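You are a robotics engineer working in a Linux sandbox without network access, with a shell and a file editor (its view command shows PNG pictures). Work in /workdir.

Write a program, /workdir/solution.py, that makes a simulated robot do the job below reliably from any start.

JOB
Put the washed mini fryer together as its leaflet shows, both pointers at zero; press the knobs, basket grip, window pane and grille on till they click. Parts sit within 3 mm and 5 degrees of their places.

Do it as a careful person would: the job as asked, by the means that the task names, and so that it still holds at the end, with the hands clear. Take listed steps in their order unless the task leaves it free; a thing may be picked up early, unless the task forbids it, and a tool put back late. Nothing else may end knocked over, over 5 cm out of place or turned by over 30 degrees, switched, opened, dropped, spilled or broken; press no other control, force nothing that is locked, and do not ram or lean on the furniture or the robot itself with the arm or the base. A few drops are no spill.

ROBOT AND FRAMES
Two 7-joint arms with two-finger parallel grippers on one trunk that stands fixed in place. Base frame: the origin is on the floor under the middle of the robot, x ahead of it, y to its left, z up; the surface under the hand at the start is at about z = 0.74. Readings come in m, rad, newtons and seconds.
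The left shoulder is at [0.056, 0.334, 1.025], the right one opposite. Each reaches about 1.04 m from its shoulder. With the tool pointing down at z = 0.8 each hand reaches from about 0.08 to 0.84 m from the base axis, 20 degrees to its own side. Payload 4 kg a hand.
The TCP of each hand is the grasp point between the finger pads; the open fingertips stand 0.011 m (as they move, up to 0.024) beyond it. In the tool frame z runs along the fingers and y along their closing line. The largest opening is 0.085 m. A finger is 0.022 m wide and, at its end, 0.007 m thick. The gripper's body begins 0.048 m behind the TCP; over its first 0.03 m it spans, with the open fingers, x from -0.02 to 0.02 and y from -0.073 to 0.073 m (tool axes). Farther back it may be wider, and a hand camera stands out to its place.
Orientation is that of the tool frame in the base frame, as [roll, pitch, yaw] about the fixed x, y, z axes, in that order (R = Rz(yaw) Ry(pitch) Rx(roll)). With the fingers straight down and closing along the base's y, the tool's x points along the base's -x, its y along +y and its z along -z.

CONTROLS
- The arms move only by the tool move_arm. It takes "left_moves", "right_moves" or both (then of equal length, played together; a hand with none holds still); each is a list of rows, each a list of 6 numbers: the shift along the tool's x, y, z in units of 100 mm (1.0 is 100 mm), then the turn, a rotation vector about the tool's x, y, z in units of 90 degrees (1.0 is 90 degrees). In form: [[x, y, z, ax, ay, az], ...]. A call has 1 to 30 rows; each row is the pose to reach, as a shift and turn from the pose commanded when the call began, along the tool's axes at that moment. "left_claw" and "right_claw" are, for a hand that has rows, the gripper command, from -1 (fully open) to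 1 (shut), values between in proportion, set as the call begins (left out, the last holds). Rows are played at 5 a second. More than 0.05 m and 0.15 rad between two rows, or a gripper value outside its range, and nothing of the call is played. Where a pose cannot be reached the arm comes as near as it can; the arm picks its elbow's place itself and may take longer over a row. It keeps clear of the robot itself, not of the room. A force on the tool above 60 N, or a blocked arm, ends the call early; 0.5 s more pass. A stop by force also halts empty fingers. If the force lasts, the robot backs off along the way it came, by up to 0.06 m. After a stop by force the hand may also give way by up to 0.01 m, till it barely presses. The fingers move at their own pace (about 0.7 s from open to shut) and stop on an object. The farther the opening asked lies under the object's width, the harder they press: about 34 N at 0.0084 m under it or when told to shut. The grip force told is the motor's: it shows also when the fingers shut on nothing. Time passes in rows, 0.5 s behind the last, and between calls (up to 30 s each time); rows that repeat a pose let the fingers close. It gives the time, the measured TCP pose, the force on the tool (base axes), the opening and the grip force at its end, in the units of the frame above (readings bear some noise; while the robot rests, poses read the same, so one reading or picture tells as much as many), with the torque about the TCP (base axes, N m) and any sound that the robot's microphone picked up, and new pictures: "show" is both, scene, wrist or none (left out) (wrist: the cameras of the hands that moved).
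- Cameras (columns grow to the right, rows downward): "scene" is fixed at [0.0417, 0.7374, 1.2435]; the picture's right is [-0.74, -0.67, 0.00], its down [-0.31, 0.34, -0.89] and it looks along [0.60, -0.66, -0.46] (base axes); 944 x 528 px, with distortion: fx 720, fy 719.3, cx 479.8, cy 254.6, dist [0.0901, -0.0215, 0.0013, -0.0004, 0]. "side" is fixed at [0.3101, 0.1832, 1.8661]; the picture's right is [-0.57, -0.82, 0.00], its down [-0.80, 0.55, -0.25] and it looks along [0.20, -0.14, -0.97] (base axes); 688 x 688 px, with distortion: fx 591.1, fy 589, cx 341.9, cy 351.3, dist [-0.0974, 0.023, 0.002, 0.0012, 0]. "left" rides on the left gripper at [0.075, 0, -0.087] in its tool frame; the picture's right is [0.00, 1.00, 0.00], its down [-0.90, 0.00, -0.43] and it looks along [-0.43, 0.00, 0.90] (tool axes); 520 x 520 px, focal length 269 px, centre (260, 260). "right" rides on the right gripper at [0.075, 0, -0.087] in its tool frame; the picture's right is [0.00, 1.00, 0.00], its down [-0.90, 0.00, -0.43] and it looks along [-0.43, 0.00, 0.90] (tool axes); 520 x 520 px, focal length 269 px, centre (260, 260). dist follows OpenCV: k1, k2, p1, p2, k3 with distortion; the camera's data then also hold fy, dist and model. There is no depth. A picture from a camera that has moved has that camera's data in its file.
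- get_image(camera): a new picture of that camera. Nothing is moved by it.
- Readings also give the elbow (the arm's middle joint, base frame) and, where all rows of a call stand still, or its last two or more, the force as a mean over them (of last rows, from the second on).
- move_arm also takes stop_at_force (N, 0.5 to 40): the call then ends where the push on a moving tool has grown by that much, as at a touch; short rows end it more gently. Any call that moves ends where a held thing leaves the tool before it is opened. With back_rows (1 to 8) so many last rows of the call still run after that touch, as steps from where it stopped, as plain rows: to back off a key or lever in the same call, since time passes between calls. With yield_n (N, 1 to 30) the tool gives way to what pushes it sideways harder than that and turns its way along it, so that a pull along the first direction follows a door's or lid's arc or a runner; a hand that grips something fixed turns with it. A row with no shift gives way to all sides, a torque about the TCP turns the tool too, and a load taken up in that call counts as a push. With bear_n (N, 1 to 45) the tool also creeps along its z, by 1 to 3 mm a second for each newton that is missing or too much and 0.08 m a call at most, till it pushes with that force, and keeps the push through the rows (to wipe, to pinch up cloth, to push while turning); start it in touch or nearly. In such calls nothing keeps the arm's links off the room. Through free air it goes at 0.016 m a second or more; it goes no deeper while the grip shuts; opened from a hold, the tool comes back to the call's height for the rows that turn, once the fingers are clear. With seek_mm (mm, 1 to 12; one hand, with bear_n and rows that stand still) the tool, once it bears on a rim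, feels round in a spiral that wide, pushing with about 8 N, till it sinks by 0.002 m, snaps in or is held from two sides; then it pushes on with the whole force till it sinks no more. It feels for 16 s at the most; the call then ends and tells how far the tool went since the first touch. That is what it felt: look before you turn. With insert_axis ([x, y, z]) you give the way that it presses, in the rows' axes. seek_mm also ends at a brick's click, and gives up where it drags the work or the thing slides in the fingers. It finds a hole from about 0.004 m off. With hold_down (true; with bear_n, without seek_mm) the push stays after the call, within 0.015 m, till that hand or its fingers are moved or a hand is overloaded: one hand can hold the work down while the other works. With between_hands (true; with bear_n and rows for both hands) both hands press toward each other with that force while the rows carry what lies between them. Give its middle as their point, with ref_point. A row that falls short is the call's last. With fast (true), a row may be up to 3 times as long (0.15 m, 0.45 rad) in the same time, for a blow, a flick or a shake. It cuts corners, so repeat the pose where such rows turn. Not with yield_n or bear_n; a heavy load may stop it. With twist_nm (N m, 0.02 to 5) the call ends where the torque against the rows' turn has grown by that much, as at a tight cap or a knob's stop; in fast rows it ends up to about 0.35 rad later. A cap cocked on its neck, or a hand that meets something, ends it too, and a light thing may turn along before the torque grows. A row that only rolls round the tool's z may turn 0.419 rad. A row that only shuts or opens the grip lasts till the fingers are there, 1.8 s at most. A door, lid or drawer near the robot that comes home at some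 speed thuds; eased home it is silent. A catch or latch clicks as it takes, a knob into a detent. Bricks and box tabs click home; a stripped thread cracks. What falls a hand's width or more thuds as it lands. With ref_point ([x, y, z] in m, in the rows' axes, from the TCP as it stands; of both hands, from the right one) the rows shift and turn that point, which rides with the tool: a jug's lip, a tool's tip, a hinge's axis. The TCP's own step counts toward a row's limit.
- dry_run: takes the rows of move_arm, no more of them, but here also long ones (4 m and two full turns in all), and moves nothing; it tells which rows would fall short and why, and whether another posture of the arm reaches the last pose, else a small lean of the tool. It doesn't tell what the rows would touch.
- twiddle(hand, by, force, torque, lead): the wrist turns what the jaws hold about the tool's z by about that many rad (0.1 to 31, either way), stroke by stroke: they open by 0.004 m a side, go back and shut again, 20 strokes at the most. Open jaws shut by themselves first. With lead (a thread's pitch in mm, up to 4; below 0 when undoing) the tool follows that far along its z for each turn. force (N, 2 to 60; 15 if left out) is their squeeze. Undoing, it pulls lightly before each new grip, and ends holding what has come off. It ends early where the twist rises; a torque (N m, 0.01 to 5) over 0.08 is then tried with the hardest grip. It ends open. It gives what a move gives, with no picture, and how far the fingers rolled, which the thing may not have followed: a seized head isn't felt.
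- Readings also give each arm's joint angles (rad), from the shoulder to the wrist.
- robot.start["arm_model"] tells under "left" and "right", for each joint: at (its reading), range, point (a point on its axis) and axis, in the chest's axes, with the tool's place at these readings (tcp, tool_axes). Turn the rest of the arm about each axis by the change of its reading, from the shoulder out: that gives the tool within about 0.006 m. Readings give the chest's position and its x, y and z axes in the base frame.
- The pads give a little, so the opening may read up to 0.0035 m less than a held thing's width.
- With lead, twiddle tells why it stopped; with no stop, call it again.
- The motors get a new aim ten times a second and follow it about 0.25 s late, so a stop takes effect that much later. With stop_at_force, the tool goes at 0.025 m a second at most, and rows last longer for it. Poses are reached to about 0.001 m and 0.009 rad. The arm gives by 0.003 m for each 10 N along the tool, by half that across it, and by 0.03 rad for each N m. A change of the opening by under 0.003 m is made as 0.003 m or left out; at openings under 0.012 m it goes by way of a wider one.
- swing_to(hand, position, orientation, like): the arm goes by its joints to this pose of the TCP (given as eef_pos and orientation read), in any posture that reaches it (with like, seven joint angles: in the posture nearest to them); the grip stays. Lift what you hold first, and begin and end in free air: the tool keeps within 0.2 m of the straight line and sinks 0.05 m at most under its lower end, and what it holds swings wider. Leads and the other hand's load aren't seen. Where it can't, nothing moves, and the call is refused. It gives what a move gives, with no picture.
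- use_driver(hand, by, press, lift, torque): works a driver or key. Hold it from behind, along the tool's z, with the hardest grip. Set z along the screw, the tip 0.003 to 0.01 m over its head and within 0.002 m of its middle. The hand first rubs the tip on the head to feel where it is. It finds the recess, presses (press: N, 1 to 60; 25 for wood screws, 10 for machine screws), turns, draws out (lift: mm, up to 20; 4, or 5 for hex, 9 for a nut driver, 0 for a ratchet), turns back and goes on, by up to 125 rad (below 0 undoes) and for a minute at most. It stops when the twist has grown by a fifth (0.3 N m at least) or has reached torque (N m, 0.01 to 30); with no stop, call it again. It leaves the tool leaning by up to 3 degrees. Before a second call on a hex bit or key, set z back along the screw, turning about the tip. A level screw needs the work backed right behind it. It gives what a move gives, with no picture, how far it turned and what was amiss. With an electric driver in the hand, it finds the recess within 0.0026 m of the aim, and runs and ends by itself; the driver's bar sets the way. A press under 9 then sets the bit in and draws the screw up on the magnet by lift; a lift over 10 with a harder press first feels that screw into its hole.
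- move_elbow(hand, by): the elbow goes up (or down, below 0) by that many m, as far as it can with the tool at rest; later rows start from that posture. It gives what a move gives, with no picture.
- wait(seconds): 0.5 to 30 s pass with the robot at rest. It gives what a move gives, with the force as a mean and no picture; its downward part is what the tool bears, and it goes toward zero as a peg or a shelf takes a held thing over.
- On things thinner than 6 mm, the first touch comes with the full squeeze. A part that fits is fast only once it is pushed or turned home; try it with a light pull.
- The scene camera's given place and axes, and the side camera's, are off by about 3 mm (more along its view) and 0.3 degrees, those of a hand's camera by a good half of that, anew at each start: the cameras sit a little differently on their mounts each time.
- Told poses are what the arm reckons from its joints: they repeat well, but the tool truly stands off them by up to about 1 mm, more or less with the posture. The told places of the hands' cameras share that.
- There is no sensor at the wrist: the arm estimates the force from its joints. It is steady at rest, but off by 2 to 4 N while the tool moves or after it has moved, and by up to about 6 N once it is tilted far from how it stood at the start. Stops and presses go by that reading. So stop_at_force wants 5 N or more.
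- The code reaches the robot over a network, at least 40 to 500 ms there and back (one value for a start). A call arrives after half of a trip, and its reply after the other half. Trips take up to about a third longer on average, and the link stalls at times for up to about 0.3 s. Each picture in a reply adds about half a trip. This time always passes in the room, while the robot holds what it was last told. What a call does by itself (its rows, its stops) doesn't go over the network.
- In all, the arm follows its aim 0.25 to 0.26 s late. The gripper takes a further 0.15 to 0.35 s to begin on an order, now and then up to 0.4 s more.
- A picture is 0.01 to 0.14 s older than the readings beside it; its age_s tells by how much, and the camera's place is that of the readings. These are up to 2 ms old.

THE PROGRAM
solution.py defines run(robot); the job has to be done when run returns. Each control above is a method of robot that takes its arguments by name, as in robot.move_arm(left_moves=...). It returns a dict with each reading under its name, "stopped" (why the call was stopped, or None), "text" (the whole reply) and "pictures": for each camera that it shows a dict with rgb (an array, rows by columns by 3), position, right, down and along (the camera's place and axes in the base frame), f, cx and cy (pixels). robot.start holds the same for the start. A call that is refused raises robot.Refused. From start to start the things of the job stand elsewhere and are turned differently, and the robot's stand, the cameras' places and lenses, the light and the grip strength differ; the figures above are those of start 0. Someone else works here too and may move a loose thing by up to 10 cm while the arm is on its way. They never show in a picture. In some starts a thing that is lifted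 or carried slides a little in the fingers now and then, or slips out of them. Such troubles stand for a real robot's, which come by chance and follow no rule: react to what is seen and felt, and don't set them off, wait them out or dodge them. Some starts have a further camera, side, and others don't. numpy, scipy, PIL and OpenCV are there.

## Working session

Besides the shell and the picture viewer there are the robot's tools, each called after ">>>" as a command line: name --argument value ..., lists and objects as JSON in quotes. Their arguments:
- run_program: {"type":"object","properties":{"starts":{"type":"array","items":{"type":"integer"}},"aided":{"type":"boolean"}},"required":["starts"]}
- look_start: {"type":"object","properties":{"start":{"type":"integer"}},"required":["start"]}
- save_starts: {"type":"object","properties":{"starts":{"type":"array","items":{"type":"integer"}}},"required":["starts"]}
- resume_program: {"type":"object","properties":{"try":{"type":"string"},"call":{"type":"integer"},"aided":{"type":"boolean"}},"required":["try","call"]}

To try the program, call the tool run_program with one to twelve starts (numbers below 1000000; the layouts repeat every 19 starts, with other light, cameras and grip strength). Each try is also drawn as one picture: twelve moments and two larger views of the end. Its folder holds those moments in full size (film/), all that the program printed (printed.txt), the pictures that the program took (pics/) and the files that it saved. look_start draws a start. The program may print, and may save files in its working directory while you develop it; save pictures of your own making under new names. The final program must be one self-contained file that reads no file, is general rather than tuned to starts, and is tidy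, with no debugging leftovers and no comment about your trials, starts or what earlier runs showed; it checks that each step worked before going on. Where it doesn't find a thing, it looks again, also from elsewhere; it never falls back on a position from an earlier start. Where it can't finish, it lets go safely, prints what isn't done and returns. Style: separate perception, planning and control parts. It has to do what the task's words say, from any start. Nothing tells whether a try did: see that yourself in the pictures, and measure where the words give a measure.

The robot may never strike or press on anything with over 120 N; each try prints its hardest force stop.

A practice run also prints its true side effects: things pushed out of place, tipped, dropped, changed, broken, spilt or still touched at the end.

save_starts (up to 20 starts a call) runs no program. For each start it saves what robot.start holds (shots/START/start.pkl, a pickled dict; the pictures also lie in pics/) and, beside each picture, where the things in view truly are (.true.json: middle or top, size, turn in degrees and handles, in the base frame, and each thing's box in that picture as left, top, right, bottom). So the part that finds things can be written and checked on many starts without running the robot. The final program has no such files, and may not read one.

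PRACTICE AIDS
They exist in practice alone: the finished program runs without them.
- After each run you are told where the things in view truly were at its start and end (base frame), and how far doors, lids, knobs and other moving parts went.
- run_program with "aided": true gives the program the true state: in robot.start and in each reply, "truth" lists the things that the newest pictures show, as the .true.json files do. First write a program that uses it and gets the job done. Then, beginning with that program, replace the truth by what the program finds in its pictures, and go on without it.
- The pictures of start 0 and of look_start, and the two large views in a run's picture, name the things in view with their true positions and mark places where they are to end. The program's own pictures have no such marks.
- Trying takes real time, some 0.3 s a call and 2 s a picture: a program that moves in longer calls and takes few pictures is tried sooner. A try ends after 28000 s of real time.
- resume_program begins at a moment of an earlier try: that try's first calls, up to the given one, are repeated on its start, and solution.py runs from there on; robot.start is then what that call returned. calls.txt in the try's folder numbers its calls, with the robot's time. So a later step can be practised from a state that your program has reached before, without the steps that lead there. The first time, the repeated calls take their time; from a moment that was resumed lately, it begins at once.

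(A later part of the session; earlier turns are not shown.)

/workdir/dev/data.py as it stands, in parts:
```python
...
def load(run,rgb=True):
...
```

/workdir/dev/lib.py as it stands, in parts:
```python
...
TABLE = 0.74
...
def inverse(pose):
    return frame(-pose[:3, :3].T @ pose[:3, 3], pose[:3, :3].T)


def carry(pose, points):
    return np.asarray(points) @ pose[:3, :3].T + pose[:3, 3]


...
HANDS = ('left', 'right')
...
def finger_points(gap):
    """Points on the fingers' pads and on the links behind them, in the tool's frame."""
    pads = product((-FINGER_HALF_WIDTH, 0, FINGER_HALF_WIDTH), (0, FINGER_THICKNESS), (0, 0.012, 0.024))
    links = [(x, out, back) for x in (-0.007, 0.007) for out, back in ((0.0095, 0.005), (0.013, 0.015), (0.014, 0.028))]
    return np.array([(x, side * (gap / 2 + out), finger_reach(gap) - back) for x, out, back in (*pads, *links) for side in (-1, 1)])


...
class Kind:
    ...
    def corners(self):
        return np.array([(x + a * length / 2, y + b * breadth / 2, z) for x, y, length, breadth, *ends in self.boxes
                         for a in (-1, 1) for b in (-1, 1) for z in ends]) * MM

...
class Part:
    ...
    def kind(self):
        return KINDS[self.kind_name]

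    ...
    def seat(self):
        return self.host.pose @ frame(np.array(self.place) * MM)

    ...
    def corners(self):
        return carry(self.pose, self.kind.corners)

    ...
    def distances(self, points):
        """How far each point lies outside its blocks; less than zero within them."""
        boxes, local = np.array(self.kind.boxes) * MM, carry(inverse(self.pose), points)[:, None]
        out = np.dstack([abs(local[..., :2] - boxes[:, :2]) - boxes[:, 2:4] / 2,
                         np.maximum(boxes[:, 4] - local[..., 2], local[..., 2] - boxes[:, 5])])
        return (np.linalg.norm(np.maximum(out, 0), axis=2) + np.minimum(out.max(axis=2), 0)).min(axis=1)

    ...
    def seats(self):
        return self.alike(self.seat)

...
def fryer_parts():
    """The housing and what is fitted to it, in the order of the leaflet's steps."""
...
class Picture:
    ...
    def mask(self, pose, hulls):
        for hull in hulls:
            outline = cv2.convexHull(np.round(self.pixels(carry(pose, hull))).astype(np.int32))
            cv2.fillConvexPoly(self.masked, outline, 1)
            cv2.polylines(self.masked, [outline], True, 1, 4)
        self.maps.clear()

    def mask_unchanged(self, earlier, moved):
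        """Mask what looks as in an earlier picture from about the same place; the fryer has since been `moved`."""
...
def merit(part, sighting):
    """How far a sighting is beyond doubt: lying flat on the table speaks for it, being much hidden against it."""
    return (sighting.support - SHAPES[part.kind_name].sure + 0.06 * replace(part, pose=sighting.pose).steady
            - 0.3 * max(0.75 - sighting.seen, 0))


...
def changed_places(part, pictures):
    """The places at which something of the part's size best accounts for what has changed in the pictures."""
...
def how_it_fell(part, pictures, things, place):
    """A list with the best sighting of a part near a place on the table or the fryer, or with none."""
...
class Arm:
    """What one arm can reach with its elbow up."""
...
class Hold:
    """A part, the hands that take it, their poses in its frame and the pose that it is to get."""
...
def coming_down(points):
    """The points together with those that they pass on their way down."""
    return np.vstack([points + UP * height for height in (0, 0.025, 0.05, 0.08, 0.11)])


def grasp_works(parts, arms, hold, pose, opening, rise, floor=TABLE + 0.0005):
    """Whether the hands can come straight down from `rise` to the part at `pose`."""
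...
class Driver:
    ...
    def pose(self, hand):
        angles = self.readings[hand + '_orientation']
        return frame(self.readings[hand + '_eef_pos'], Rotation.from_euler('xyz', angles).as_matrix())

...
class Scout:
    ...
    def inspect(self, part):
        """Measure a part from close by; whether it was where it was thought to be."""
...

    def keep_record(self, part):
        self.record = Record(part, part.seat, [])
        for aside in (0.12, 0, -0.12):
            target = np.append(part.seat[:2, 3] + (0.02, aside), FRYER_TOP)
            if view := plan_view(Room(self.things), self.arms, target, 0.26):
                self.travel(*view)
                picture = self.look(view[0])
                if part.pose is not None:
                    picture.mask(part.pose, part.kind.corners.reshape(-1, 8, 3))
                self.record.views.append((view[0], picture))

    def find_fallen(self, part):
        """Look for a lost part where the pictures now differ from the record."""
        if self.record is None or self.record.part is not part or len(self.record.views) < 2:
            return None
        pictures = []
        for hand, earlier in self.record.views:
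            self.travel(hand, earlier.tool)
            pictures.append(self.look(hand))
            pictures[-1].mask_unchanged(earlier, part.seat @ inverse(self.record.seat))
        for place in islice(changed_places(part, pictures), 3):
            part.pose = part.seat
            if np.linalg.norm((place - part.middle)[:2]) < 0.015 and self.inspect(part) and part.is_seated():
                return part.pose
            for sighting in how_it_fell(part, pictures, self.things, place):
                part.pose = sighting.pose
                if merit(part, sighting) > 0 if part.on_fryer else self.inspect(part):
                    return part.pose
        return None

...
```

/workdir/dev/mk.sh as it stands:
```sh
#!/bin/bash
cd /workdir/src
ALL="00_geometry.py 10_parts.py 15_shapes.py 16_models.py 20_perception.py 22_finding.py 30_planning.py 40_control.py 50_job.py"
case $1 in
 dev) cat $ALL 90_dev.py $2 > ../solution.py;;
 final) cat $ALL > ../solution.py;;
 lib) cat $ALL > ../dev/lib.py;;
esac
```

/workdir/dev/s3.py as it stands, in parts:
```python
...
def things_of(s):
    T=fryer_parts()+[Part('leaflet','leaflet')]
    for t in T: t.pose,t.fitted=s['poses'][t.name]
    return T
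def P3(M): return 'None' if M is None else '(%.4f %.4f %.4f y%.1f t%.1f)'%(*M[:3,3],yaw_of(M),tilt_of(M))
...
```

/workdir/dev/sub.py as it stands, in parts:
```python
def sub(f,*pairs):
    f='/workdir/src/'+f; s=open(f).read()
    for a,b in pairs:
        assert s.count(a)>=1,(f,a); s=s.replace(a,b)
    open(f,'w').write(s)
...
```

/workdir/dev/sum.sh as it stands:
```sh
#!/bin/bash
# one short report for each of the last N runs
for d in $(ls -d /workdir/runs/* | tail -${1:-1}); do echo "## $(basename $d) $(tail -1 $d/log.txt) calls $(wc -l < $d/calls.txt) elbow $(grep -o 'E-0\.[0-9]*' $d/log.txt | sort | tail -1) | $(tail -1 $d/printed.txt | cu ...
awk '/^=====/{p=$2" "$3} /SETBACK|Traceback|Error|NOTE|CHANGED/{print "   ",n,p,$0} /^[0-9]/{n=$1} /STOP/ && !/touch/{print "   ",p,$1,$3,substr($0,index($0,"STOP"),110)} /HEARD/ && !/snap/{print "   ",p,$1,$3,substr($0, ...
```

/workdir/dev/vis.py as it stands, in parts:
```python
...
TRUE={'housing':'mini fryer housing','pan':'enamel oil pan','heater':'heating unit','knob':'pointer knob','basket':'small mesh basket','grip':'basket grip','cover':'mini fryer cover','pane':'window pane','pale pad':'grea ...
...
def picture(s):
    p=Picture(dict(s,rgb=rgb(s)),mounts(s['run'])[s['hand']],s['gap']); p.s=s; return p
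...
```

```bash
cd /workdir/dev; cat s3.py | head -30; cat data.py; grep -n "def picture" -A8 vis.py; nproc; free -g | head -2; (timeout 570 python u11.py > /tmp/u11.txt 2>&1; echo done >> /tmp/u11.txt) & sleep 1
```

```text
from vis import *
def things_of(s):
    T=fryer_parts()+[Part('leaflet','leaflet')]
    for t in T: t.pose,t.fitted=s['poses'][t.name]
    return T
def P3(M): return 'None' if M is None else '(%.4f %.4f %.4f y%.1f t%.1f)'%(*M[:3,3],yaw_of(M),tilt_of(M))
if __name__=='__main__':
  for run,ns,name,guess in (('016_start42',(173,175),'window pane',None),('019_start20',(48,50),'grille',level(.38,.079,.74)),('016_start47',(48,50),'oil pan',None)):
    S=[s for s in load(run) if s['n'] in ns]; pics=[picture(s) for s in S]; T=things_of(S[0]); p=[t for t in T if t.name==name][0]
    if guess is not None: p.pose=guess
    t=time.time(); area=around(p.middle,0.025)
    for rests in ([p.kind.resting()], rests_of(p.kind,15)):
        r=search(p,pics,T,area,rests,[0.0],0.3); print(name,len(rests),'%.1fs'%(time.time()-t),[(round(x.support,2),P3(x.pose)) for x in r[:3]])
    mont([overlay(q,[(SHAPES[p.kind_name],r[0].pose,occluders(p,T))],size=500) for q in pics],f'/workdir/v/{p.kind_name}.png',2)
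  mont([cv2.imread(f'/workdir/v/{k}.png')[:,:,::-1] for k in('pane','grille','pan')],'/workdir/v/m.png',1,0.9)
import pickle,glob,cv2,numpy as np,os
def load(run,rgb=True):
    d=run if '/' in run else f'/workdir/runs/{run}'
    S=pickle.load(open(d+'/shots.pkl','rb'))
    F=[f for f in sorted(glob.glob(d+'/pics/*.png'),key=lambda f:int(os.path.basename(f).split('_')[0])) if not os.path.basename(f).startswith('000')]
    if 'rgb' not in S[0]:
        F=F[len(F)-len(S):] if len(F)>len(S) else F
        for s,f in zip(S,F):
            assert s['hand'] in os.path.basename(f),(f,s['hand']); s['file']=f; s['run']=os.path.basename(d)
    return S
def rgb(s):
    return s['rgb'] if 'rgb' in s else cv2.imread(s['file'])[:,:,::-1].copy()
83:def picture(s):
84-    p=Picture(dict(s,rgb=rgb(s)),mounts(s['run'])[s['hand']],s['gap']); p.s=s; return p
85-def truths(s,kind): return [true_pose(t) for t in s['truth'] if t['name']==TRUE[kind] and t['tilt']<8]
86-RUNS=[os.path.basename(d) for d in sorted(glob.glob('/workdir/runs/01[24]*'))]
87-NAME={p.kind_name:p.name for p in fryer_parts()}
88-def crop(pic,pose,size,zoomto=440,gamma=0.6):
89-    px=pic.pixels(carry(pose,size)); lo=np.maximum(px.min(0)-8,0).astype(int); hi=np.minimum(px.max(0)+8,520).astype(int)
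90-    return overlay(pic,[],box=(*lo,*hi),gamma=gamma,size=zoomto)
2
               total        used        free      shared  buff/cache   available
Mem:               3           0           3           0           0           3
```

```bash
cd /workdir/dev; head -12 vis.py; cat > x1.py <<'E'
import sys
from s3 import *
def case(run,n0):
    S=load(run); now=[s for s in S if s['n']>=n0 and s['why'].startswith('find_fallen')][:3]
    rec=[s for s in S if s['part']==now[0]['part'] and s['why'].startswith('keep_record')]
    T0=things_of(rec[0]); T=things_of(now[0]); name=now[0]['part']; p=[t for t in T if t.name==name][0]; p0=[t for t in T0 if t.name==name][0]
    pics=[]
    for a,b in zip(rec,now):
        A,B=picture(a),picture(b)
        if p0.pose is not None: A.mask(p0.pose,p0.kind.corners.reshape(-1,8,3))
        B.mask_unchanged(A,p.seat@inverse(p0.seat)); pics.append(B)
    print(run,n0,name,[(t['centre'],t['yaw']+90,t['tilt']) for t in now[0]['truth'] if t['name']==TRUE[p.kind_name]])
    return p,pics,T
if __name__=='__main__':
  for a in sys.argv[1:]:
    r,n=a.split(':'); p,pics,T=case('023_start'+r,int(n))
    for place in islice(changed_places(p,pics),2):
        t=time.time(); r=how_it_fell(p,pics,T,place); print('  ',place.round(3),[(round(x.support,2),round(x.seen,2),round(merit(p,x),2),P3(x.pose)) for x in r],'%.0fs'%(time.time()-t),flush=True)
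        if r and merit(p,r[0])>0: break
E
timeout 560 python x1.py 106:351 104:600 100:183 100:118 | sed 's/np.float64//g'; cat /tmp/u11.txt
```

```text
import sys; sys.path.insert(0,'/workdir/dev')
from data import *; from mont import mont
import time
def build(files=('00_geometry','10_parts','15_shapes','16_models','20_perception','22_finding')):
    src=''.join(open(f'/workdir/src/{f}.py').read() for f in files if os.path.exists(f'/workdir/src/{f}.py'))
    open('/workdir/dev/_v%d.py'%os.getpid(),'w').write(src); fn='/workdir/dev/_v%d.py'%os.getpid()
    import linecache; linecache.getlines(fn); c=linecache.cache[fn]; linecache.cache[fn]=(c[0],None,c[2],c[3]); os.remove(fn)
    exec(compile(src,fn,'exec'),globals())
build()
def overlay(pic,items,zoom=2,box=None,gamma=0.7,mask=False,size=None):
    """items: (shape,pose,others). green found, red not"""
    P=[]
023_start106 351 grease filter pad [([0.64, -0.041, 0.896], 4.0, 0)]
   [ 0.64  -0.035  0.885] [((0.79), (1.0), (-0.01), '(0.6394 -0.0406 0.8925 y3.6 t0.1)')] 16s
   [ 0.62  -0.085  0.765] [] 0s
023_start104 600 charcoal filter pad [([0.634, -0.034, 0.896], 2.0, 0)]
   [ 0.64  -0.045  0.885] [((0.89), (0.98), (0.09), '(0.6343 -0.0346 0.8925 y1.9 t0.0)')] 15s
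023_start100 183 temperature knob [([0.715, -0.05, 0.921], 265.0, 91), ([0.726, 0.092, 0.748], 21.0, 0)]
   [ 0.71  -0.055  0.905] [] 20s
   [ 0.71  -0.025  0.845] [] 12s
023_start100 118 heating unit [([0.636, -0.051, 0.848], 0.0, 0)]
   [ 0.72  -0.065  0.885] [((0.59), (0.43), (-0.11), '(0.6889 -0.0138 0.8928 y92.4 t87.9)')] 114s
   [ 0.75  -0.185  0.745] [] 27s
20 temperature knob [0.75 0.09] ('rake', None) ('rake', None)
20 window pane [ 0.69 -0.42] ('seat', ('right',), -86, [0.0, -0.0]) ('rake', None)
20 grille [ 0.8  -0.38] ('seat', ('right',), -78, [5.0, -5.0]) ('regrasp', ('right',), -78, [5.0, -5.0])
21 window pane [ 0.63 -0.43] ('seat', ('right',), -106, [-0.0, -0.0]) ('rake', None)
22 window pane [ 0.71 -0.43] ('seat', ('right',), -95, [0.0, -0.0]) ('rake', None)
22 grille [ 0.81 -0.37] ('rake', None) ('rake', None)
54 grille [ 0.91 -0.36] ('rake', ('right', [33.0, 13.0])) ('rake', ('right', [34.0, 8.0]))
57 window pane [ 0.71 -0.37] ('seat', ('right',), -71, [0.0, -0.0]) ('rake', ('right', [24.0, 8.0]))
57 charcoal filter pad [0.81 0.33] ('rake', ('left', [14.0, -5.0])) ('regrasp', ('left',), -108, [7.0, 3.0])
107
done
```

```bash
cd /workdir/dev; python - <<'E'
from sub import *
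sub('22_finding.py',("- 0.3 * max(0.75 - sighting.seen, 0))","- 0.5 * max(0.75 - sighting.seen, 0))"))
sub('50_job.py',("if merit(part, sighting) > 0 if part.on_fryer else self.inspect(part):","if merit(part, sighting) > -0.06 if part.on_fryer else self.inspect(part):"),
("if np.linalg.norm((place - part.middle)[:2]) < 0.015 and self.inspect(part)","if part.distances(place[None])[0] < 0.02 and self.inspect(part)"))
E
cd ..; bash dev/mk.sh lib; cd dev; cat > x2.py <<'E'
from lib import *
import pickle,glob
from data import load
start=pickle.load(open('/workdir/shots/0/start.pkl','rb')); arms={h:Arm(h,start) for h in HANDS}
for run,name in (('012_start21','window pane'),('020_start57','window pane'),('012_start20','grille')):
    run=glob.glob('/workdir/runs/0[12]?_'+run[4:])[-1]
    s=[s for s in load(run) if s['part']==name and s['why'].startswith('look_at<inspect')][0]
    T=fryer_parts()+[Part('leaflet','leaflet')]
    for t in T: t.pose,t.fitted=s['poses'][t.name]
    p=[t for t in T if t.name==name][0]; g=p.kind.grasps[0]
    print(run,name,p.pose[:3,3].round(4),[(t.name,t.pose[:3,3].round(3)) for t in T if t.name in('cover','grille')])
    for g in p.kind.grasps[:60:7]:
      for goal in p.seats()[:1]:
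        h=Hold(p,('right',),g,g.tools,goal); tool=p.pose@g.tools[0]
        print(grasp_works(T,arms,h,p.pose,g.opening,.04),grasp_works(T,arms,h,goal,g.width+.008,.03,TABLE-.004),[(t.name,round(t.distances(coming_down(carry(tool,finger_points(g.opening)))).min(),4)) for t in T if t is not p and t.distances(coming_down(carry(tool,finger_points(g.opening)))).min()<.002])
E
python x2.py
```

```text
/workdir/runs/019_start21 window pane [ 0.6313 -0.4268  0.739 ] [('cover', array([ 0.45 , -0.409,  0.739])), ('grille', array([ 0.775, -0.409,  0.74 ]))]
True False []
True False []
False False []
False False []
True False []
/workdir/runs/020_start57 window pane [ 0.711  -0.3661  0.7391] [('cover', array([ 0.506, -0.411,  0.74 ])), ('grille', array([ 0.799, -0.407,  0.74 ]))]
True False []
True False []
True False []
True False []
True False []Traceback (most recent call last):
  File "/workdir/dev/x2.py", line 7, in <module>
    s=[s for s in load(run) if s['part']==name and s['why'].startswith('look_at<inspect')][0]
      ~~~~~~~~~~~~~~~~~~~~~~~~~~~~~~~~~~~~~~~~~~~~~~~~~~~~~~~~~~~~~~~~~~~~~~~~~~~~~~~~~~~~^^^
IndexError: list index out of range
```

```bash
cd /workdir; bash dev/mk.sh dev; python -c "import ast;ast.parse(open('solution.py').read())"
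```

```text
(no output)
```

>>> run_program --starts '[76,77,78,79,80,81,82,83]'

```text
start 76: the program ran to its end; ended at 808 s after 380 calls; force stops 0; side effects: none; picture: runs/024_start76/film.png
truly, at the start (base frame, m): enamel oil pan middle [0.553, 0.147, 0.786], turned -85.0 degrees; heating unit middle [0.556, -0.228, 0.809], turned -84.0 degrees; small mesh basket middle [0.493, 0.341, 0.786], turned -68.0 degrees; mini fryer cover middle [0.509, -0.413, 0.767], turned -84.0 degrees; grease filter pad middle [0.776, 0.225, 0.756], turned -108.0 degrees; charcoal filter pad middle [0.81, 0.335, 0.756], turned -108.0 degrees; pointer knob middle [0.701, 0.217, 0.748], turned -96.0 degrees; pointer knob middle [0.699, 0.125, 0.748], turned -97.0 degrees; basket grip middle [0.651, 0.302, 0.749], turned 178.0 degrees; window pane middle [0.713, -0.368, 0.746], turned -71.0 degrees; vent grille middle [0.89, -0.376, 0.746], turned -71.0 degrees; golden spring roll middle [0.546, 0.495, 0.755], turned -3.0 degrees; golden spring roll middle [0.543, 0.543, 0.755], turned 2.0 degrees; small nugget middle [0.641, 0.503, 0.754], turned 4.0 degrees; golden spring roll middle [0.546, 0.591, 0.755], turned -2.0 degrees; draining tray middle [0.61, 0.567, 0.746], turned -90.0 degrees
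truly, at the end (base frame, m): enamel oil pan middle [0.595, -0.05, 0.817], turned -90.0 degrees; heating unit middle [0.634, -0.051, 0.847], turned -90.0 degrees; small mesh basket middle [0.559, -0.051, 0.835], turned -90.0 degrees; mini fryer cover middle [0.595, -0.049, 0.883], turned -90.0 degrees; grease filter pad middle [0.647, -0.05, 0.881], turned -89.0 degrees; charcoal filter pad middle [0.647, -0.048, 0.888], turned -90.0 degrees; pointer knob middle [0.715, -0.022, 0.917], turned -89.0 degrees; pointer knob middle [0.715, -0.078, 0.917], turned -90.0 degrees; basket grip middle [0.443, -0.051, 0.881], turned -90.0 degrees; window pane middle [0.547, -0.05, 0.881], turned -90.0 degrees; vent grille middle [0.647, -0.049, 0.89], turned -90.0 degrees; golden spring roll middle [0.546, 0.495, 0.755], turned -3.0 degrees; golden spring roll middle [0.543, 0.543, 0.755], turned 2.0 degrees; small nugget middle [0.641, 0.503, 0.754], turned 4.0 degrees; golden spring roll middle [0.546, 0.591, 0.755], turned -2.0 degrees; draining tray middle [0.61, 0.567, 0.746], turned -90.0 degrees
The fryer is put together.

start 77: the program ran to its end; ended at 740 s after 365 calls; force stops 0; side effects: none; picture: runs/024_start77/film.png
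truly, at the start (base frame, m): enamel oil pan middle [0.599, 0.148, 0.786], turned -91.0 degrees; heating unit middle [0.586, -0.236, 0.809], turned -93.0 degrees; small mesh basket middle [0.555, 0.343, 0.786], turned -114.0 degrees; mini fryer cover middle [0.528, -0.415, 0.767], turned -100.0 degrees; grease filter pad middle [0.778, 0.241, 0.756], turned -88.0 degrees; charcoal filter pad middle [0.773, 0.356, 0.756], turned -88.0 degrees; pointer knob middle [0.728, 0.146, 0.748], turned -96.0 degrees; pointer knob middle [0.748, 0.088, 0.748], turned -91.0 degrees; basket grip middle [0.695, 0.325, 0.749], turned 178.0 degrees; window pane middle [0.691, -0.419, 0.746], turned -86.0 degrees; vent grille middle [0.799, -0.377, 0.746], turned -78.0 degrees; mini fryer housing middle [0.603, -0.05, 0.803], turned -90.0 degrees; golden spring roll middle [0.546, 0.495, 0.755], turned -3.0 degrees; golden spring roll middle [0.543, 0.543, 0.755], turned 2.0 degrees; small nugget middle [0.641, 0.503, 0.754], turned 4.0 degrees; drying board middle [0.776, 0.298, 0.746], turned -88.0 degrees
truly, at the end (base frame, m): enamel oil pan middle [0.594, -0.049, 0.817], turned -90.0 degrees; heating unit middle [0.634, -0.05, 0.847], turned -90.0 degrees; small mesh basket middle [0.559, -0.051, 0.835], turned -90.0 degrees; mini fryer cover middle [0.595, -0.048, 0.883], turned -90.0 degrees; grease filter pad middle [0.647, -0.049, 0.881], turned -90.0 degrees; charcoal filter pad middle [0.647, -0.048, 0.888], turned -90.0 degrees; pointer knob middle [0.715, -0.079, 0.917], turned -90.0 degrees; pointer knob middle [0.715, -0.023, 0.917], turned -91.0 degrees; basket grip middle [0.443, -0.051, 0.881], turned -90.0 degrees; window pane middle [0.547, -0.048, 0.881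], turned -90.0 degrees; vent grille middle [0.647, -0.049, 0.89], turned -90.0 degrees; golden spring roll middle [0.546, 0.495, 0.755], turned -3.0 degrees; small nugget middle [0.641, 0.503, 0.754], turned 4.0 degrees; golden spring roll middle [0.546, 0.591, 0.755], turned -2.0 degrees; draining tray middle [0.61, 0.567, 0.746], turned -90.0 degrees; small nugget middle [0.641, 0.567, 0.754], turned -10.0 degrees
the basket grip is not in the fingers; trying again
The fryer is put together.

start 78: the program ran to its end; ended at 764 s after 368 calls; force stops 0; side effects: none; picture: runs/024_start78/film.png
truly, at the start (base frame, m): enamel oil pan middle [0.563, 0.154, 0.786], turned -87.0 degrees; heating unit middle [0.602, -0.217, 0.809], turned -86.0 degrees; small mesh basket middle [0.541, 0.337, 0.786], turned -87.0 degrees; mini fryer cover middle [0.449, -0.409, 0.767], turned -102.0 degrees; grease filter pad middle [0.84, 0.251, 0.756], turned -86.0 degrees; charcoal filter pad middle [0.832, 0.366, 0.756], turned -86.0 degrees; pointer knob middle [0.749, 0.169, 0.748], turned -120.0 degrees; pointer knob middle [0.743, 0.092, 0.748], turned -109.0 degrees; basket grip middle [0.698, 0.324, 0.749], turned 157.0 degrees; window pane middle [0.631, -0.427, 0.746], turned -106.0 degrees; vent grille middle [0.774, -0.409, 0.746], turned -117.0 degrees; mini fryer housing middle [0.603, -0.05, 0.803], turned -90.0 degrees; golden spring roll middle [0.546, 0.495, 0.755], turned -3.0 degrees; golden spring roll middle [0.543, 0.543, 0.755], turned 2.0 degrees; small nugget middle [0.641, 0.503, 0.754], turned 4.0 degrees; golden spring roll middle [0.546, 0.591, 0.755], turned -2.0 degrees
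truly, at the end (base frame, m): enamel oil pan middle [0.594, -0.05, 0.817], turned -90.0 degrees; heating unit middle [0.634, -0.05, 0.847], turned -90.0 degrees; small mesh basket middle [0.557, -0.05, 0.835], turned -90.0 degrees; mini fryer cover middle [0.595, -0.051, 0.883], turned -90.0 degrees; grease filter pad middle [0.647, -0.051, 0.881], turned -90.0 degrees; charcoal filter pad middle [0.647, -0.051, 0.888], turned -90.0 degrees; pointer knob middle [0.715, -0.078, 0.917], turned -90.0 degrees; pointer knob middle [0.715, -0.022, 0.917], turned -89.0 degrees; basket grip middle [0.441, -0.05, 0.881], turned -90.0 degrees; window pane middle [0.547, -0.05, 0.881], turned -90.0 degrees; vent grille middle [0.647, -0.051, 0.89], turned -90.0 degrees; golden spring roll middle [0.546, 0.495, 0.755], turned -3.0 degrees; golden spring roll middle [0.543, 0.543, 0.755], turned 2.0 degrees; small nugget middle [0.641, 0.503, 0.754], turned 4.0 degrees; draining tray middle [0.61, 0.567, 0.746], turned -90.0 degrees; small nugget middle [0.641, 0.567, 0.754], turned -10.0 degrees
The fryer is put together.

start 79: the program ran to its end; ended at 782 s after 357 calls; force stops 0; side effects: none; picture: runs/024_start79/film.png
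truly, at the start (base frame, m): enamel oil pan middle [0.596, 0.147, 0.786], turned -99.0 degrees; heating unit middle [0.618, -0.236, 0.809], turned -90.0 degrees; small mesh basket middle [0.513, 0.353, 0.786], turned -78.0 degrees; mini fryer cover middle [0.556, -0.414, 0.767], turned -84.0 degrees; grease filter pad middle [0.78, 0.258, 0.756], turned -87.0 degrees; charcoal filter pad middle [0.774, 0.373, 0.756], turned -87.0 degrees; pointer knob middle [0.74, 0.154, 0.748], turned -99.0 degrees; pointer knob middle [0.742, 0.074, 0.748], turned -103.0 degrees; basket grip middle [0.666, 0.316, 0.749], turned -161.0 degrees; window pane middle [0.709, -0.432, 0.746], turned -94.0 degrees; vent grille middle [0.805, -0.372, 0.746], turned -87.0 degrees; mini fryer housing middle [0.603, -0.05, 0.803], turned -90.0 degrees; golden spring roll middle [0.546, 0.495, 0.755], turned -3.0 degrees; golden spring roll middle [0.543, 0.543, 0.755], turned 2.0 degrees; small nugget middle [0.641, 0.503, 0.754], turned 4.0 degrees; mini fryer leaflet middle [0.902, -0.05, 0.873], turned -90.0 degrees
truly, at the end (base frame, m): enamel oil pan middle [0.594, -0.051, 0.817], turned -90.0 degrees; heating unit middle [0.634, -0.05, 0.847], turned -90.0 degrees; small mesh basket middle [0.56, -0.05, 0.835], turned -90.0 degrees; mini fryer cover middle [0.595, -0.051, 0.883], turned -90.0 degrees; grease filter pad middle [0.647, -0.052, 0.881], turned -90.0 degrees; charcoal filter pad middle [0.647, -0.05, 0.888], turned -90.0 degrees; pointer knob middle [0.714, -0.078, 0.917], turned -90.0 degrees; pointer knob middle [0.715, -0.022, 0.917], turned -90.0 degrees; basket grip middle [0.443, -0.05, 0.881], turned -90.0 degrees; window pane middle [0.547, -0.051, 0.881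], turned -90.0 degrees; vent grille middle [0.647, -0.051, 0.89], turned -90.0 degrees; golden spring roll middle [0.546, 0.495, 0.755], turned -3.0 degrees; golden spring roll middle [0.543, 0.543, 0.755], turned 2.0 degrees; golden spring roll middle [0.546, 0.591, 0.755], turned -2.0 degrees; draining tray middle [0.61, 0.567, 0.746], turned -90.0 degrees; small nugget middle [0.641, 0.567, 0.754], turned -10.0 degrees
The fryer is put together.

start 80: the program ran to its end; ended at 837 s after 389 calls; force stops 0; side effects: none; picture: runs/024_start80/film.png
truly, at the start (base frame, m): enamel oil pan middle [0.522, 0.149, 0.786], turned -94.0 degrees; heating unit middle [0.532, -0.227, 0.809], turned -95.0 degrees; small mesh basket middle [0.553, 0.345, 0.786], turned -97.0 degrees; mini fryer cover middle [0.537, -0.411, 0.767], turned -88.0 degrees; grease filter pad middle [0.833, 0.245, 0.756], turned -111.0 degrees; charcoal filter pad middle [0.875, 0.352, 0.756], turned -111.0 degrees; pointer knob middle [0.653, 0.156, 0.748], turned -86.0 degrees; pointer knob middle [0.722, 0.082, 0.748], turned -106.0 degrees; basket grip middle [0.691, 0.26, 0.749], turned -167.0 degrees; window pane middle [0.711, -0.405, 0.746], turned -89.0 degrees; vent grille middle [0.736, -0.277, 0.746], turned -80.0 degrees; mini fryer housing middle [0.603, -0.05, 0.803], turned -90.0 degrees; golden spring roll middle [0.546, 0.495, 0.755], turned -3.0 degrees; golden spring roll middle [0.543, 0.543, 0.755], turned 2.0 degrees
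truly, at the end (base frame, m): enamel oil pan middle [0.593, -0.05, 0.817], turned -90.0 degrees; heating unit middle [0.634, -0.05, 0.847], turned -90.0 degrees; small mesh basket middle [0.559, -0.05, 0.835], turned -91.0 degrees; mini fryer cover middle [0.594, -0.049, 0.883], turned -90.0 degrees; grease filter pad middle [0.646, -0.05, 0.881], turned 90.0 degrees; charcoal filter pad middle [0.646, -0.048, 0.888], turned 90.0 degrees; pointer knob middle [0.714, -0.078, 0.917], turned -89.0 degrees; pointer knob middle [0.714, -0.022, 0.917], turned -89.0 degrees; basket grip middle [0.442, -0.048, 0.881], turned -91.0 degrees; window pane middle [0.546, -0.049, 0.881], turned -90.0 degrees; vent grille middle [0.646, -0.049, 0.89], turned -90.0 degrees; golden spring roll middle [0.546, 0.495, 0.755], turned -3.0 degrees; golden spring roll middle [0.543, 0.543, 0.755], turned 2.0 degrees; golden spring roll middle [0.546, 0.591, 0.755], turned -2.0 degrees; draining tray middle [0.61, 0.567, 0.746], turned -90.0 degrees; small nugget middle [0.641, 0.567, 0.754], turned -10.0 degrees
The fryer is put together.

start 81: the program ran to its end; ended at 705 s after 368 calls; force stops 0; side effects: none; picture: runs/024_start81/film.png
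truly, at the start (base frame, m): enamel oil pan middle [0.547, 0.152, 0.786], turned -92.0 degrees; heating unit middle [0.584, -0.217, 0.809], turned -87.0 degrees; small mesh basket middle [0.488, 0.344, 0.786], turned -96.0 degrees; mini fryer cover middle [0.56, -0.392, 0.767], turned -86.0 degrees; grease filter pad middle [0.785, 0.277, 0.756], turned -93.0 degrees; charcoal filter pad middle [0.791, 0.392, 0.756], turned -93.0 degrees; pointer knob middle [0.685, 0.148, 0.748], turned -117.0 degrees; pointer knob middle [0.725, 0.092, 0.748], turned -69.0 degrees; basket grip middle [0.688, 0.243, 0.749], turned 172.0 degrees; window pane middle [0.71, -0.425, 0.746], turned -97.0 degrees; vent grille middle [0.803, -0.395, 0.746], turned -117.0 degrees; golden spring roll middle [0.546, 0.495, 0.755], turned -3.0 degrees; small nugget middle [0.641, 0.503, 0.754], turned 4.0 degrees; golden spring roll middle [0.543, 0.543, 0.755], turned 2.0 degrees; small nugget middle [0.709, 0.503, 0.754], turned -3.0 degrees; golden spring roll middle [0.546, 0.591, 0.755], turned -2.0 degrees
truly, at the end (base frame, m): enamel oil pan middle [0.593, -0.051, 0.817], turned -90.0 degrees; heating unit middle [0.634, -0.051, 0.847], turned -90.0 degrees; small mesh basket middle [0.557, -0.051, 0.835], turned -90.0 degrees; mini fryer cover middle [0.593, -0.05, 0.883], turned -90.0 degrees; grease filter pad middle [0.645, -0.05, 0.881], turned -90.0 degrees; charcoal filter pad middle [0.645, -0.049, 0.888], turned -90.0 degrees; pointer knob middle [0.714, -0.079, 0.917], turned -90.0 degrees; pointer knob middle [0.714, -0.023, 0.917], turned -91.0 degrees; basket grip middle [0.44, -0.051, 0.881], turned -90.0 degrees; window pane middle [0.545, -0.05, 0.881],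 turned -90.0 degrees; vent grille middle [0.645, -0.05, 0.89], turned -90.0 degrees; golden spring roll middle [0.546, 0.495, 0.755], turned -3.0 degrees; golden spring roll middle [0.543, 0.543, 0.755], turned 2.0 degrees; small nugget middle [0.641, 0.503, 0.754], turned 4.0 degrees; golden spring roll middle [0.546, 0.591, 0.755], turned -2.0 degrees; draining tray middle [0.61, 0.567, 0.746], turned -90.0 degrees
The fryer is put together.

start 82: the program ran to its end; ended at 913 s after 441 calls; force stops 0; side effects: none; picture: runs/024_start82/film.png
truly, at the start (base frame, m): enamel oil pan middle [0.564, 0.15, 0.786], turned -92.0 degrees; heating unit middle [0.529, -0.224, 0.809], turned -91.0 degrees; small mesh basket middle [0.557, 0.338, 0.786], turned -72.0 degrees; mini fryer cover middle [0.527, -0.405, 0.767], turned -90.0 degrees; grease filter pad middle [0.802, 0.245, 0.756], turned -119.0 degrees; charcoal filter pad middle [0.858, 0.345, 0.756], turned -119.0 degrees; pointer knob middle [0.712, 0.072, 0.748], turned -112.0 degrees; pointer knob middle [0.69, 0.176, 0.748], turned -93.0 degrees; basket grip middle [0.714, 0.355, 0.749], turned -169.0 degrees; window pane middle [0.706, -0.421, 0.746], turned -92.0 degrees; vent grille middle [0.72, -0.268, 0.746], turned -87.0 degrees; mini fryer housing middle [0.603, -0.05, 0.803], turned -90.0 degrees; golden spring roll middle [0.546, 0.495, 0.755], turned -3.0 degrees; golden spring roll middle [0.543, 0.543, 0.755], turned 2.0 degrees; small nugget middle [0.641, 0.503, 0.754], turned 4.0 degrees; mini fryer leaflet middle [0.902, -0.05, 0.873], turned -90.0 degrees
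truly, at the end (base frame, m): enamel oil pan middle [0.594, -0.049, 0.817], turned -90.0 degrees; heating unit middle [0.634, -0.05, 0.847], turned -90.0 degrees; small mesh basket middle [0.558, -0.05, 0.835], turned -90.0 degrees; mini fryer cover middle [0.594, -0.048, 0.883], turned -90.0 degrees; grease filter pad middle [0.647, -0.048, 0.881], turned -90.0 degrees; charcoal filter pad middle [0.647, -0.047, 0.888], turned 90.0 degrees; pointer knob middle [0.714, -0.022, 0.917], turned -89.0 degrees; pointer knob middle [0.714, -0.078, 0.917], turned -90.0 degrees; basket grip middle [0.441, -0.049, 0.881], turned -90.0 degrees; window pane middle [0.546, -0.048, 0.881], turned -90.0 degrees; vent grille middle [0.646, -0.048, 0.89], turned -90.0 degrees; golden spring roll middle [0.546, 0.495, 0.755], turned -3.0 degrees; golden spring roll middle [0.543, 0.543, 0.755], turned 2.0 degrees; small nugget middle [0.641, 0.503, 0.754], turned 4.0 degrees; golden spring roll middle [0.546, 0.591, 0.755], turned -2.0 degrees; draining tray middle [0.61, 0.567, 0.746], turned -90.0 degrees
the window pane is not in the fingers; trying again
the charcoal filter pad is not in the fingers; trying again
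the charcoal filter pad is not in the fingers; trying again
The fryer is put together.

start 83: the program ran to its end; ended at 765 s after 362 calls; force stops 0; side effects: none; picture: runs/024_start83/film.png
truly, at the start (base frame, m): enamel oil pan middle [0.504, 0.152, 0.786], turned -90.0 degrees; heating unit middle [0.536, -0.231, 0.809], turned -95.0 degrees; small mesh basket middle [0.558, 0.354, 0.786], turned -77.0 degrees; mini fryer cover middle [0.495, -0.41, 0.767], turned -95.0 degrees; grease filter pad middle [0.778, 0.265, 0.756], turned -99.0 degrees; charcoal filter pad middle [0.796, 0.379, 0.756], turned -99.0 degrees; pointer knob middle [0.697, 0.195, 0.748], turned -67.0 degrees; pointer knob middle [0.646, 0.183, 0.748], turned -106.0 degrees; basket grip middle [0.707, 0.304, 0.749], turned 173.0 degrees; window pane middle [0.667, -0.37, 0.746], turned -61.0 degrees; vent grille middle [0.834, -0.403, 0.746], turned -96.0 degrees; golden spring roll middle [0.546, 0.495, 0.755], turned -3.0 degrees; golden spring roll middle [0.543, 0.543, 0.755], turned 2.0 degrees; mini fryer housing middle [0.603, -0.05, 0.803], turned -90.0 degrees; small nugget middle [0.641, 0.503, 0.754], turned 4.0 degrees; golden spring roll middle [0.546, 0.591, 0.755], turned -2.0 degrees
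truly, at the end (base frame, m): enamel oil pan middle [0.595, -0.05, 0.817], turned -90.0 degrees; heating unit middle [0.634, -0.051, 0.847], turned -90.0 degrees; small mesh basket middle [0.559, -0.051, 0.835], turned -90.0 degrees; mini fryer cover middle [0.595, -0.051, 0.883], turned -90.0 degrees; grease filter pad middle [0.647, -0.051, 0.881], turned -90.0 degrees; charcoal filter pad middle [0.647, -0.05, 0.888], turned -90.0 degrees; pointer knob middle [0.715, -0.023, 0.917], turned -90.0 degrees; pointer knob middle [0.716, -0.079, 0.917], turned -89.0 degrees; basket grip middle [0.442, -0.051, 0.881], turned -90.0 degrees; window pane middle [0.547, -0.051, 0.881], turned -90.0 degrees; vent grille middle [0.647, -0.051, 0.89], turned -90.0 degrees; golden spring roll middle [0.546, 0.495, 0.755], turned -3.0 degrees; golden spring roll middle [0.543, 0.543, 0.755], turned 2.0 degrees; small nugget middle [0.641, 0.503, 0.754], turned 4.0 degrees; golden spring roll middle [0.546, 0.591, 0.755], turned -2.0 degrees; draining tray middle [0.61, 0.567, 0.746], turned -90.0 degrees
The fryer is put together.
```

```bash
cd /workdir; cp -r src src_v6; bash dev/sum.sh 8 14 | cut -c1-150; grep -h TRIM runs/024*/log.txt | awk '{printf "%s ", $0} NR%3==0{print ""}' | sed 's/TRIM//g;s/  */ /g'
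```

```text
## 024_start76 END cpu 148 wall 1682 calls 380 elbow E-0.41 | The fryer is put together.
 341 grille NOTE righting None cpu139
 349 grille MEASURE grille (0.7917 -0.4063 0.7398 y18.0 t1.8) CHANGED
## 024_start77 END cpu 151 wall 1630 calls 365 elbow E-0.43 | The fryer is put together.
 basket grip 181 rise<convey<insert STOP 3 (left hand): the held thing left the tool 
 182 basket grip SETBACK the basket grip is not in the fingers
 195 basket grip NOTE found basket grip (0.6962 0.3262 0.7397 y-92.9 t0.0)
## 024_start78 END cpu 147 wall 1639 calls 368 elbow E-0.41 | The fryer is put together.
 353 grille GAUGE 0.82 d[ 0.1 -1.8 -2.6] a1.3 NOTE slid
## 024_start79 END cpu 140 wall 1710 calls 357 elbow E-0.43 | The fryer is put together.
 timer knob 135 bear<insert<bring STOP 5 (left hand): it sank and bears again, or is held from two sides HEARD snap
 timer knob 135 seek
 318 grille NOTE righting None cpu131
 324 grille MEASURE grille (0.7028 -0.3778 0.7396 y3.3 t2.0) CHANGED
## 024_start80 END cpu 146 wall 1813 calls 389 elbow E-0.43 | The fryer is put together.
 297 grease filter MEASURE grease filter pad (0.6440 -0.0502 0.8767 y0.0 t0.5) CHANGED
## 024_start81 END cpu 142 wall 1539 calls 368 elbow E-0.41 | The fryer is put together.
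## 024_start82 END cpu 209 wall 1960 calls 441 elbow E-0.45 | The fryer is put together.
 76 heating unit GAUGE 0.76 d[ 0.8 -0.5 -6.4] a0.3 NOTE slid
 window pane 247 convey<insert<bring STOP 21 (right hand): the held thing left the tool 
 248 window pane SETBACK the window pane is not in the fingers
 261 window pane NOTE fallen window pane (0.5473 -0.0484 0.8755 y-0.8 t0.1)152
 261 window pane NOTE righting None162
 window pane 270 fingertip press
 window pane 272 bear<push_home<press STOP 5 (right hand): the held thing left the tool 
 charcoal filter 342 rise<convey<insert STOP 3 (left hand): the held thing left the tool 
 343 charcoal filter SETBACK the charcoal filter pad is not in the fingers
 356 charcoal filter NOTE found charcoal filter pad (0.5346 0.3391 0.7393 y-1.2 t0.0)
 charcoal filter 362 rise<convey<insert STOP 3 (left hand): the held thing left the tool 
 363 charcoal filter SETBACK the charcoal filter pad is not in the fingers
 376 charcoal filter NOTE found charcoal filter pad (0.5409 0.3388 0.7392 y-4.0 t0.0)
## 024_start83 END cpu 147 wall 1648 calls 362 elbow E-0.41 | The fryer is put together.
 310 charcoal filter MEASURE charcoal filter pad (0.6474 -0.0519 0.8904 y-180.0 t1.8) CHANGED
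 324 grille NOTE righting None cpu137
 330 grille MEASURE grille (0.7321 -0.3954 0.7391 y-4.7 t1.8) CHANGED
 temperature knob 0.0000 0.3 timer knob 0.0000 0.3 basket grip 0.0007 0.0 
 temperature knob 0.0000 1.4 timer knob 0.0000 1.4 basket grip 0.0005 0.0 
 temperature knob 0.0000 1.3 timer knob 0.0000 0.1 basket grip 0.0014 0.0 
 temperature knob 0.0000 0.6 timer knob 0.0000 0.2 basket grip 0.0010 0.0 
 temperature knob 0.0000 0.1 timer knob 0.0000 0.7 basket grip 0.0017 0.0 
 basket grip 0.0006 0.0 temperature knob 0.0000 1.3 timer knob 0.0000 1.7 
 basket grip 0.0024 0.0 basket grip 0.0000 0.0 temperature knob 0.0000 0.6 
 timer knob 0.0000 0.3 basket grip 0.0024 0.0 basket grip 0.0003 0.0 
 temperature knob 0.0000 0.3 timer knob 0.0000 0.8 basket grip 0.0009 0.0 
```

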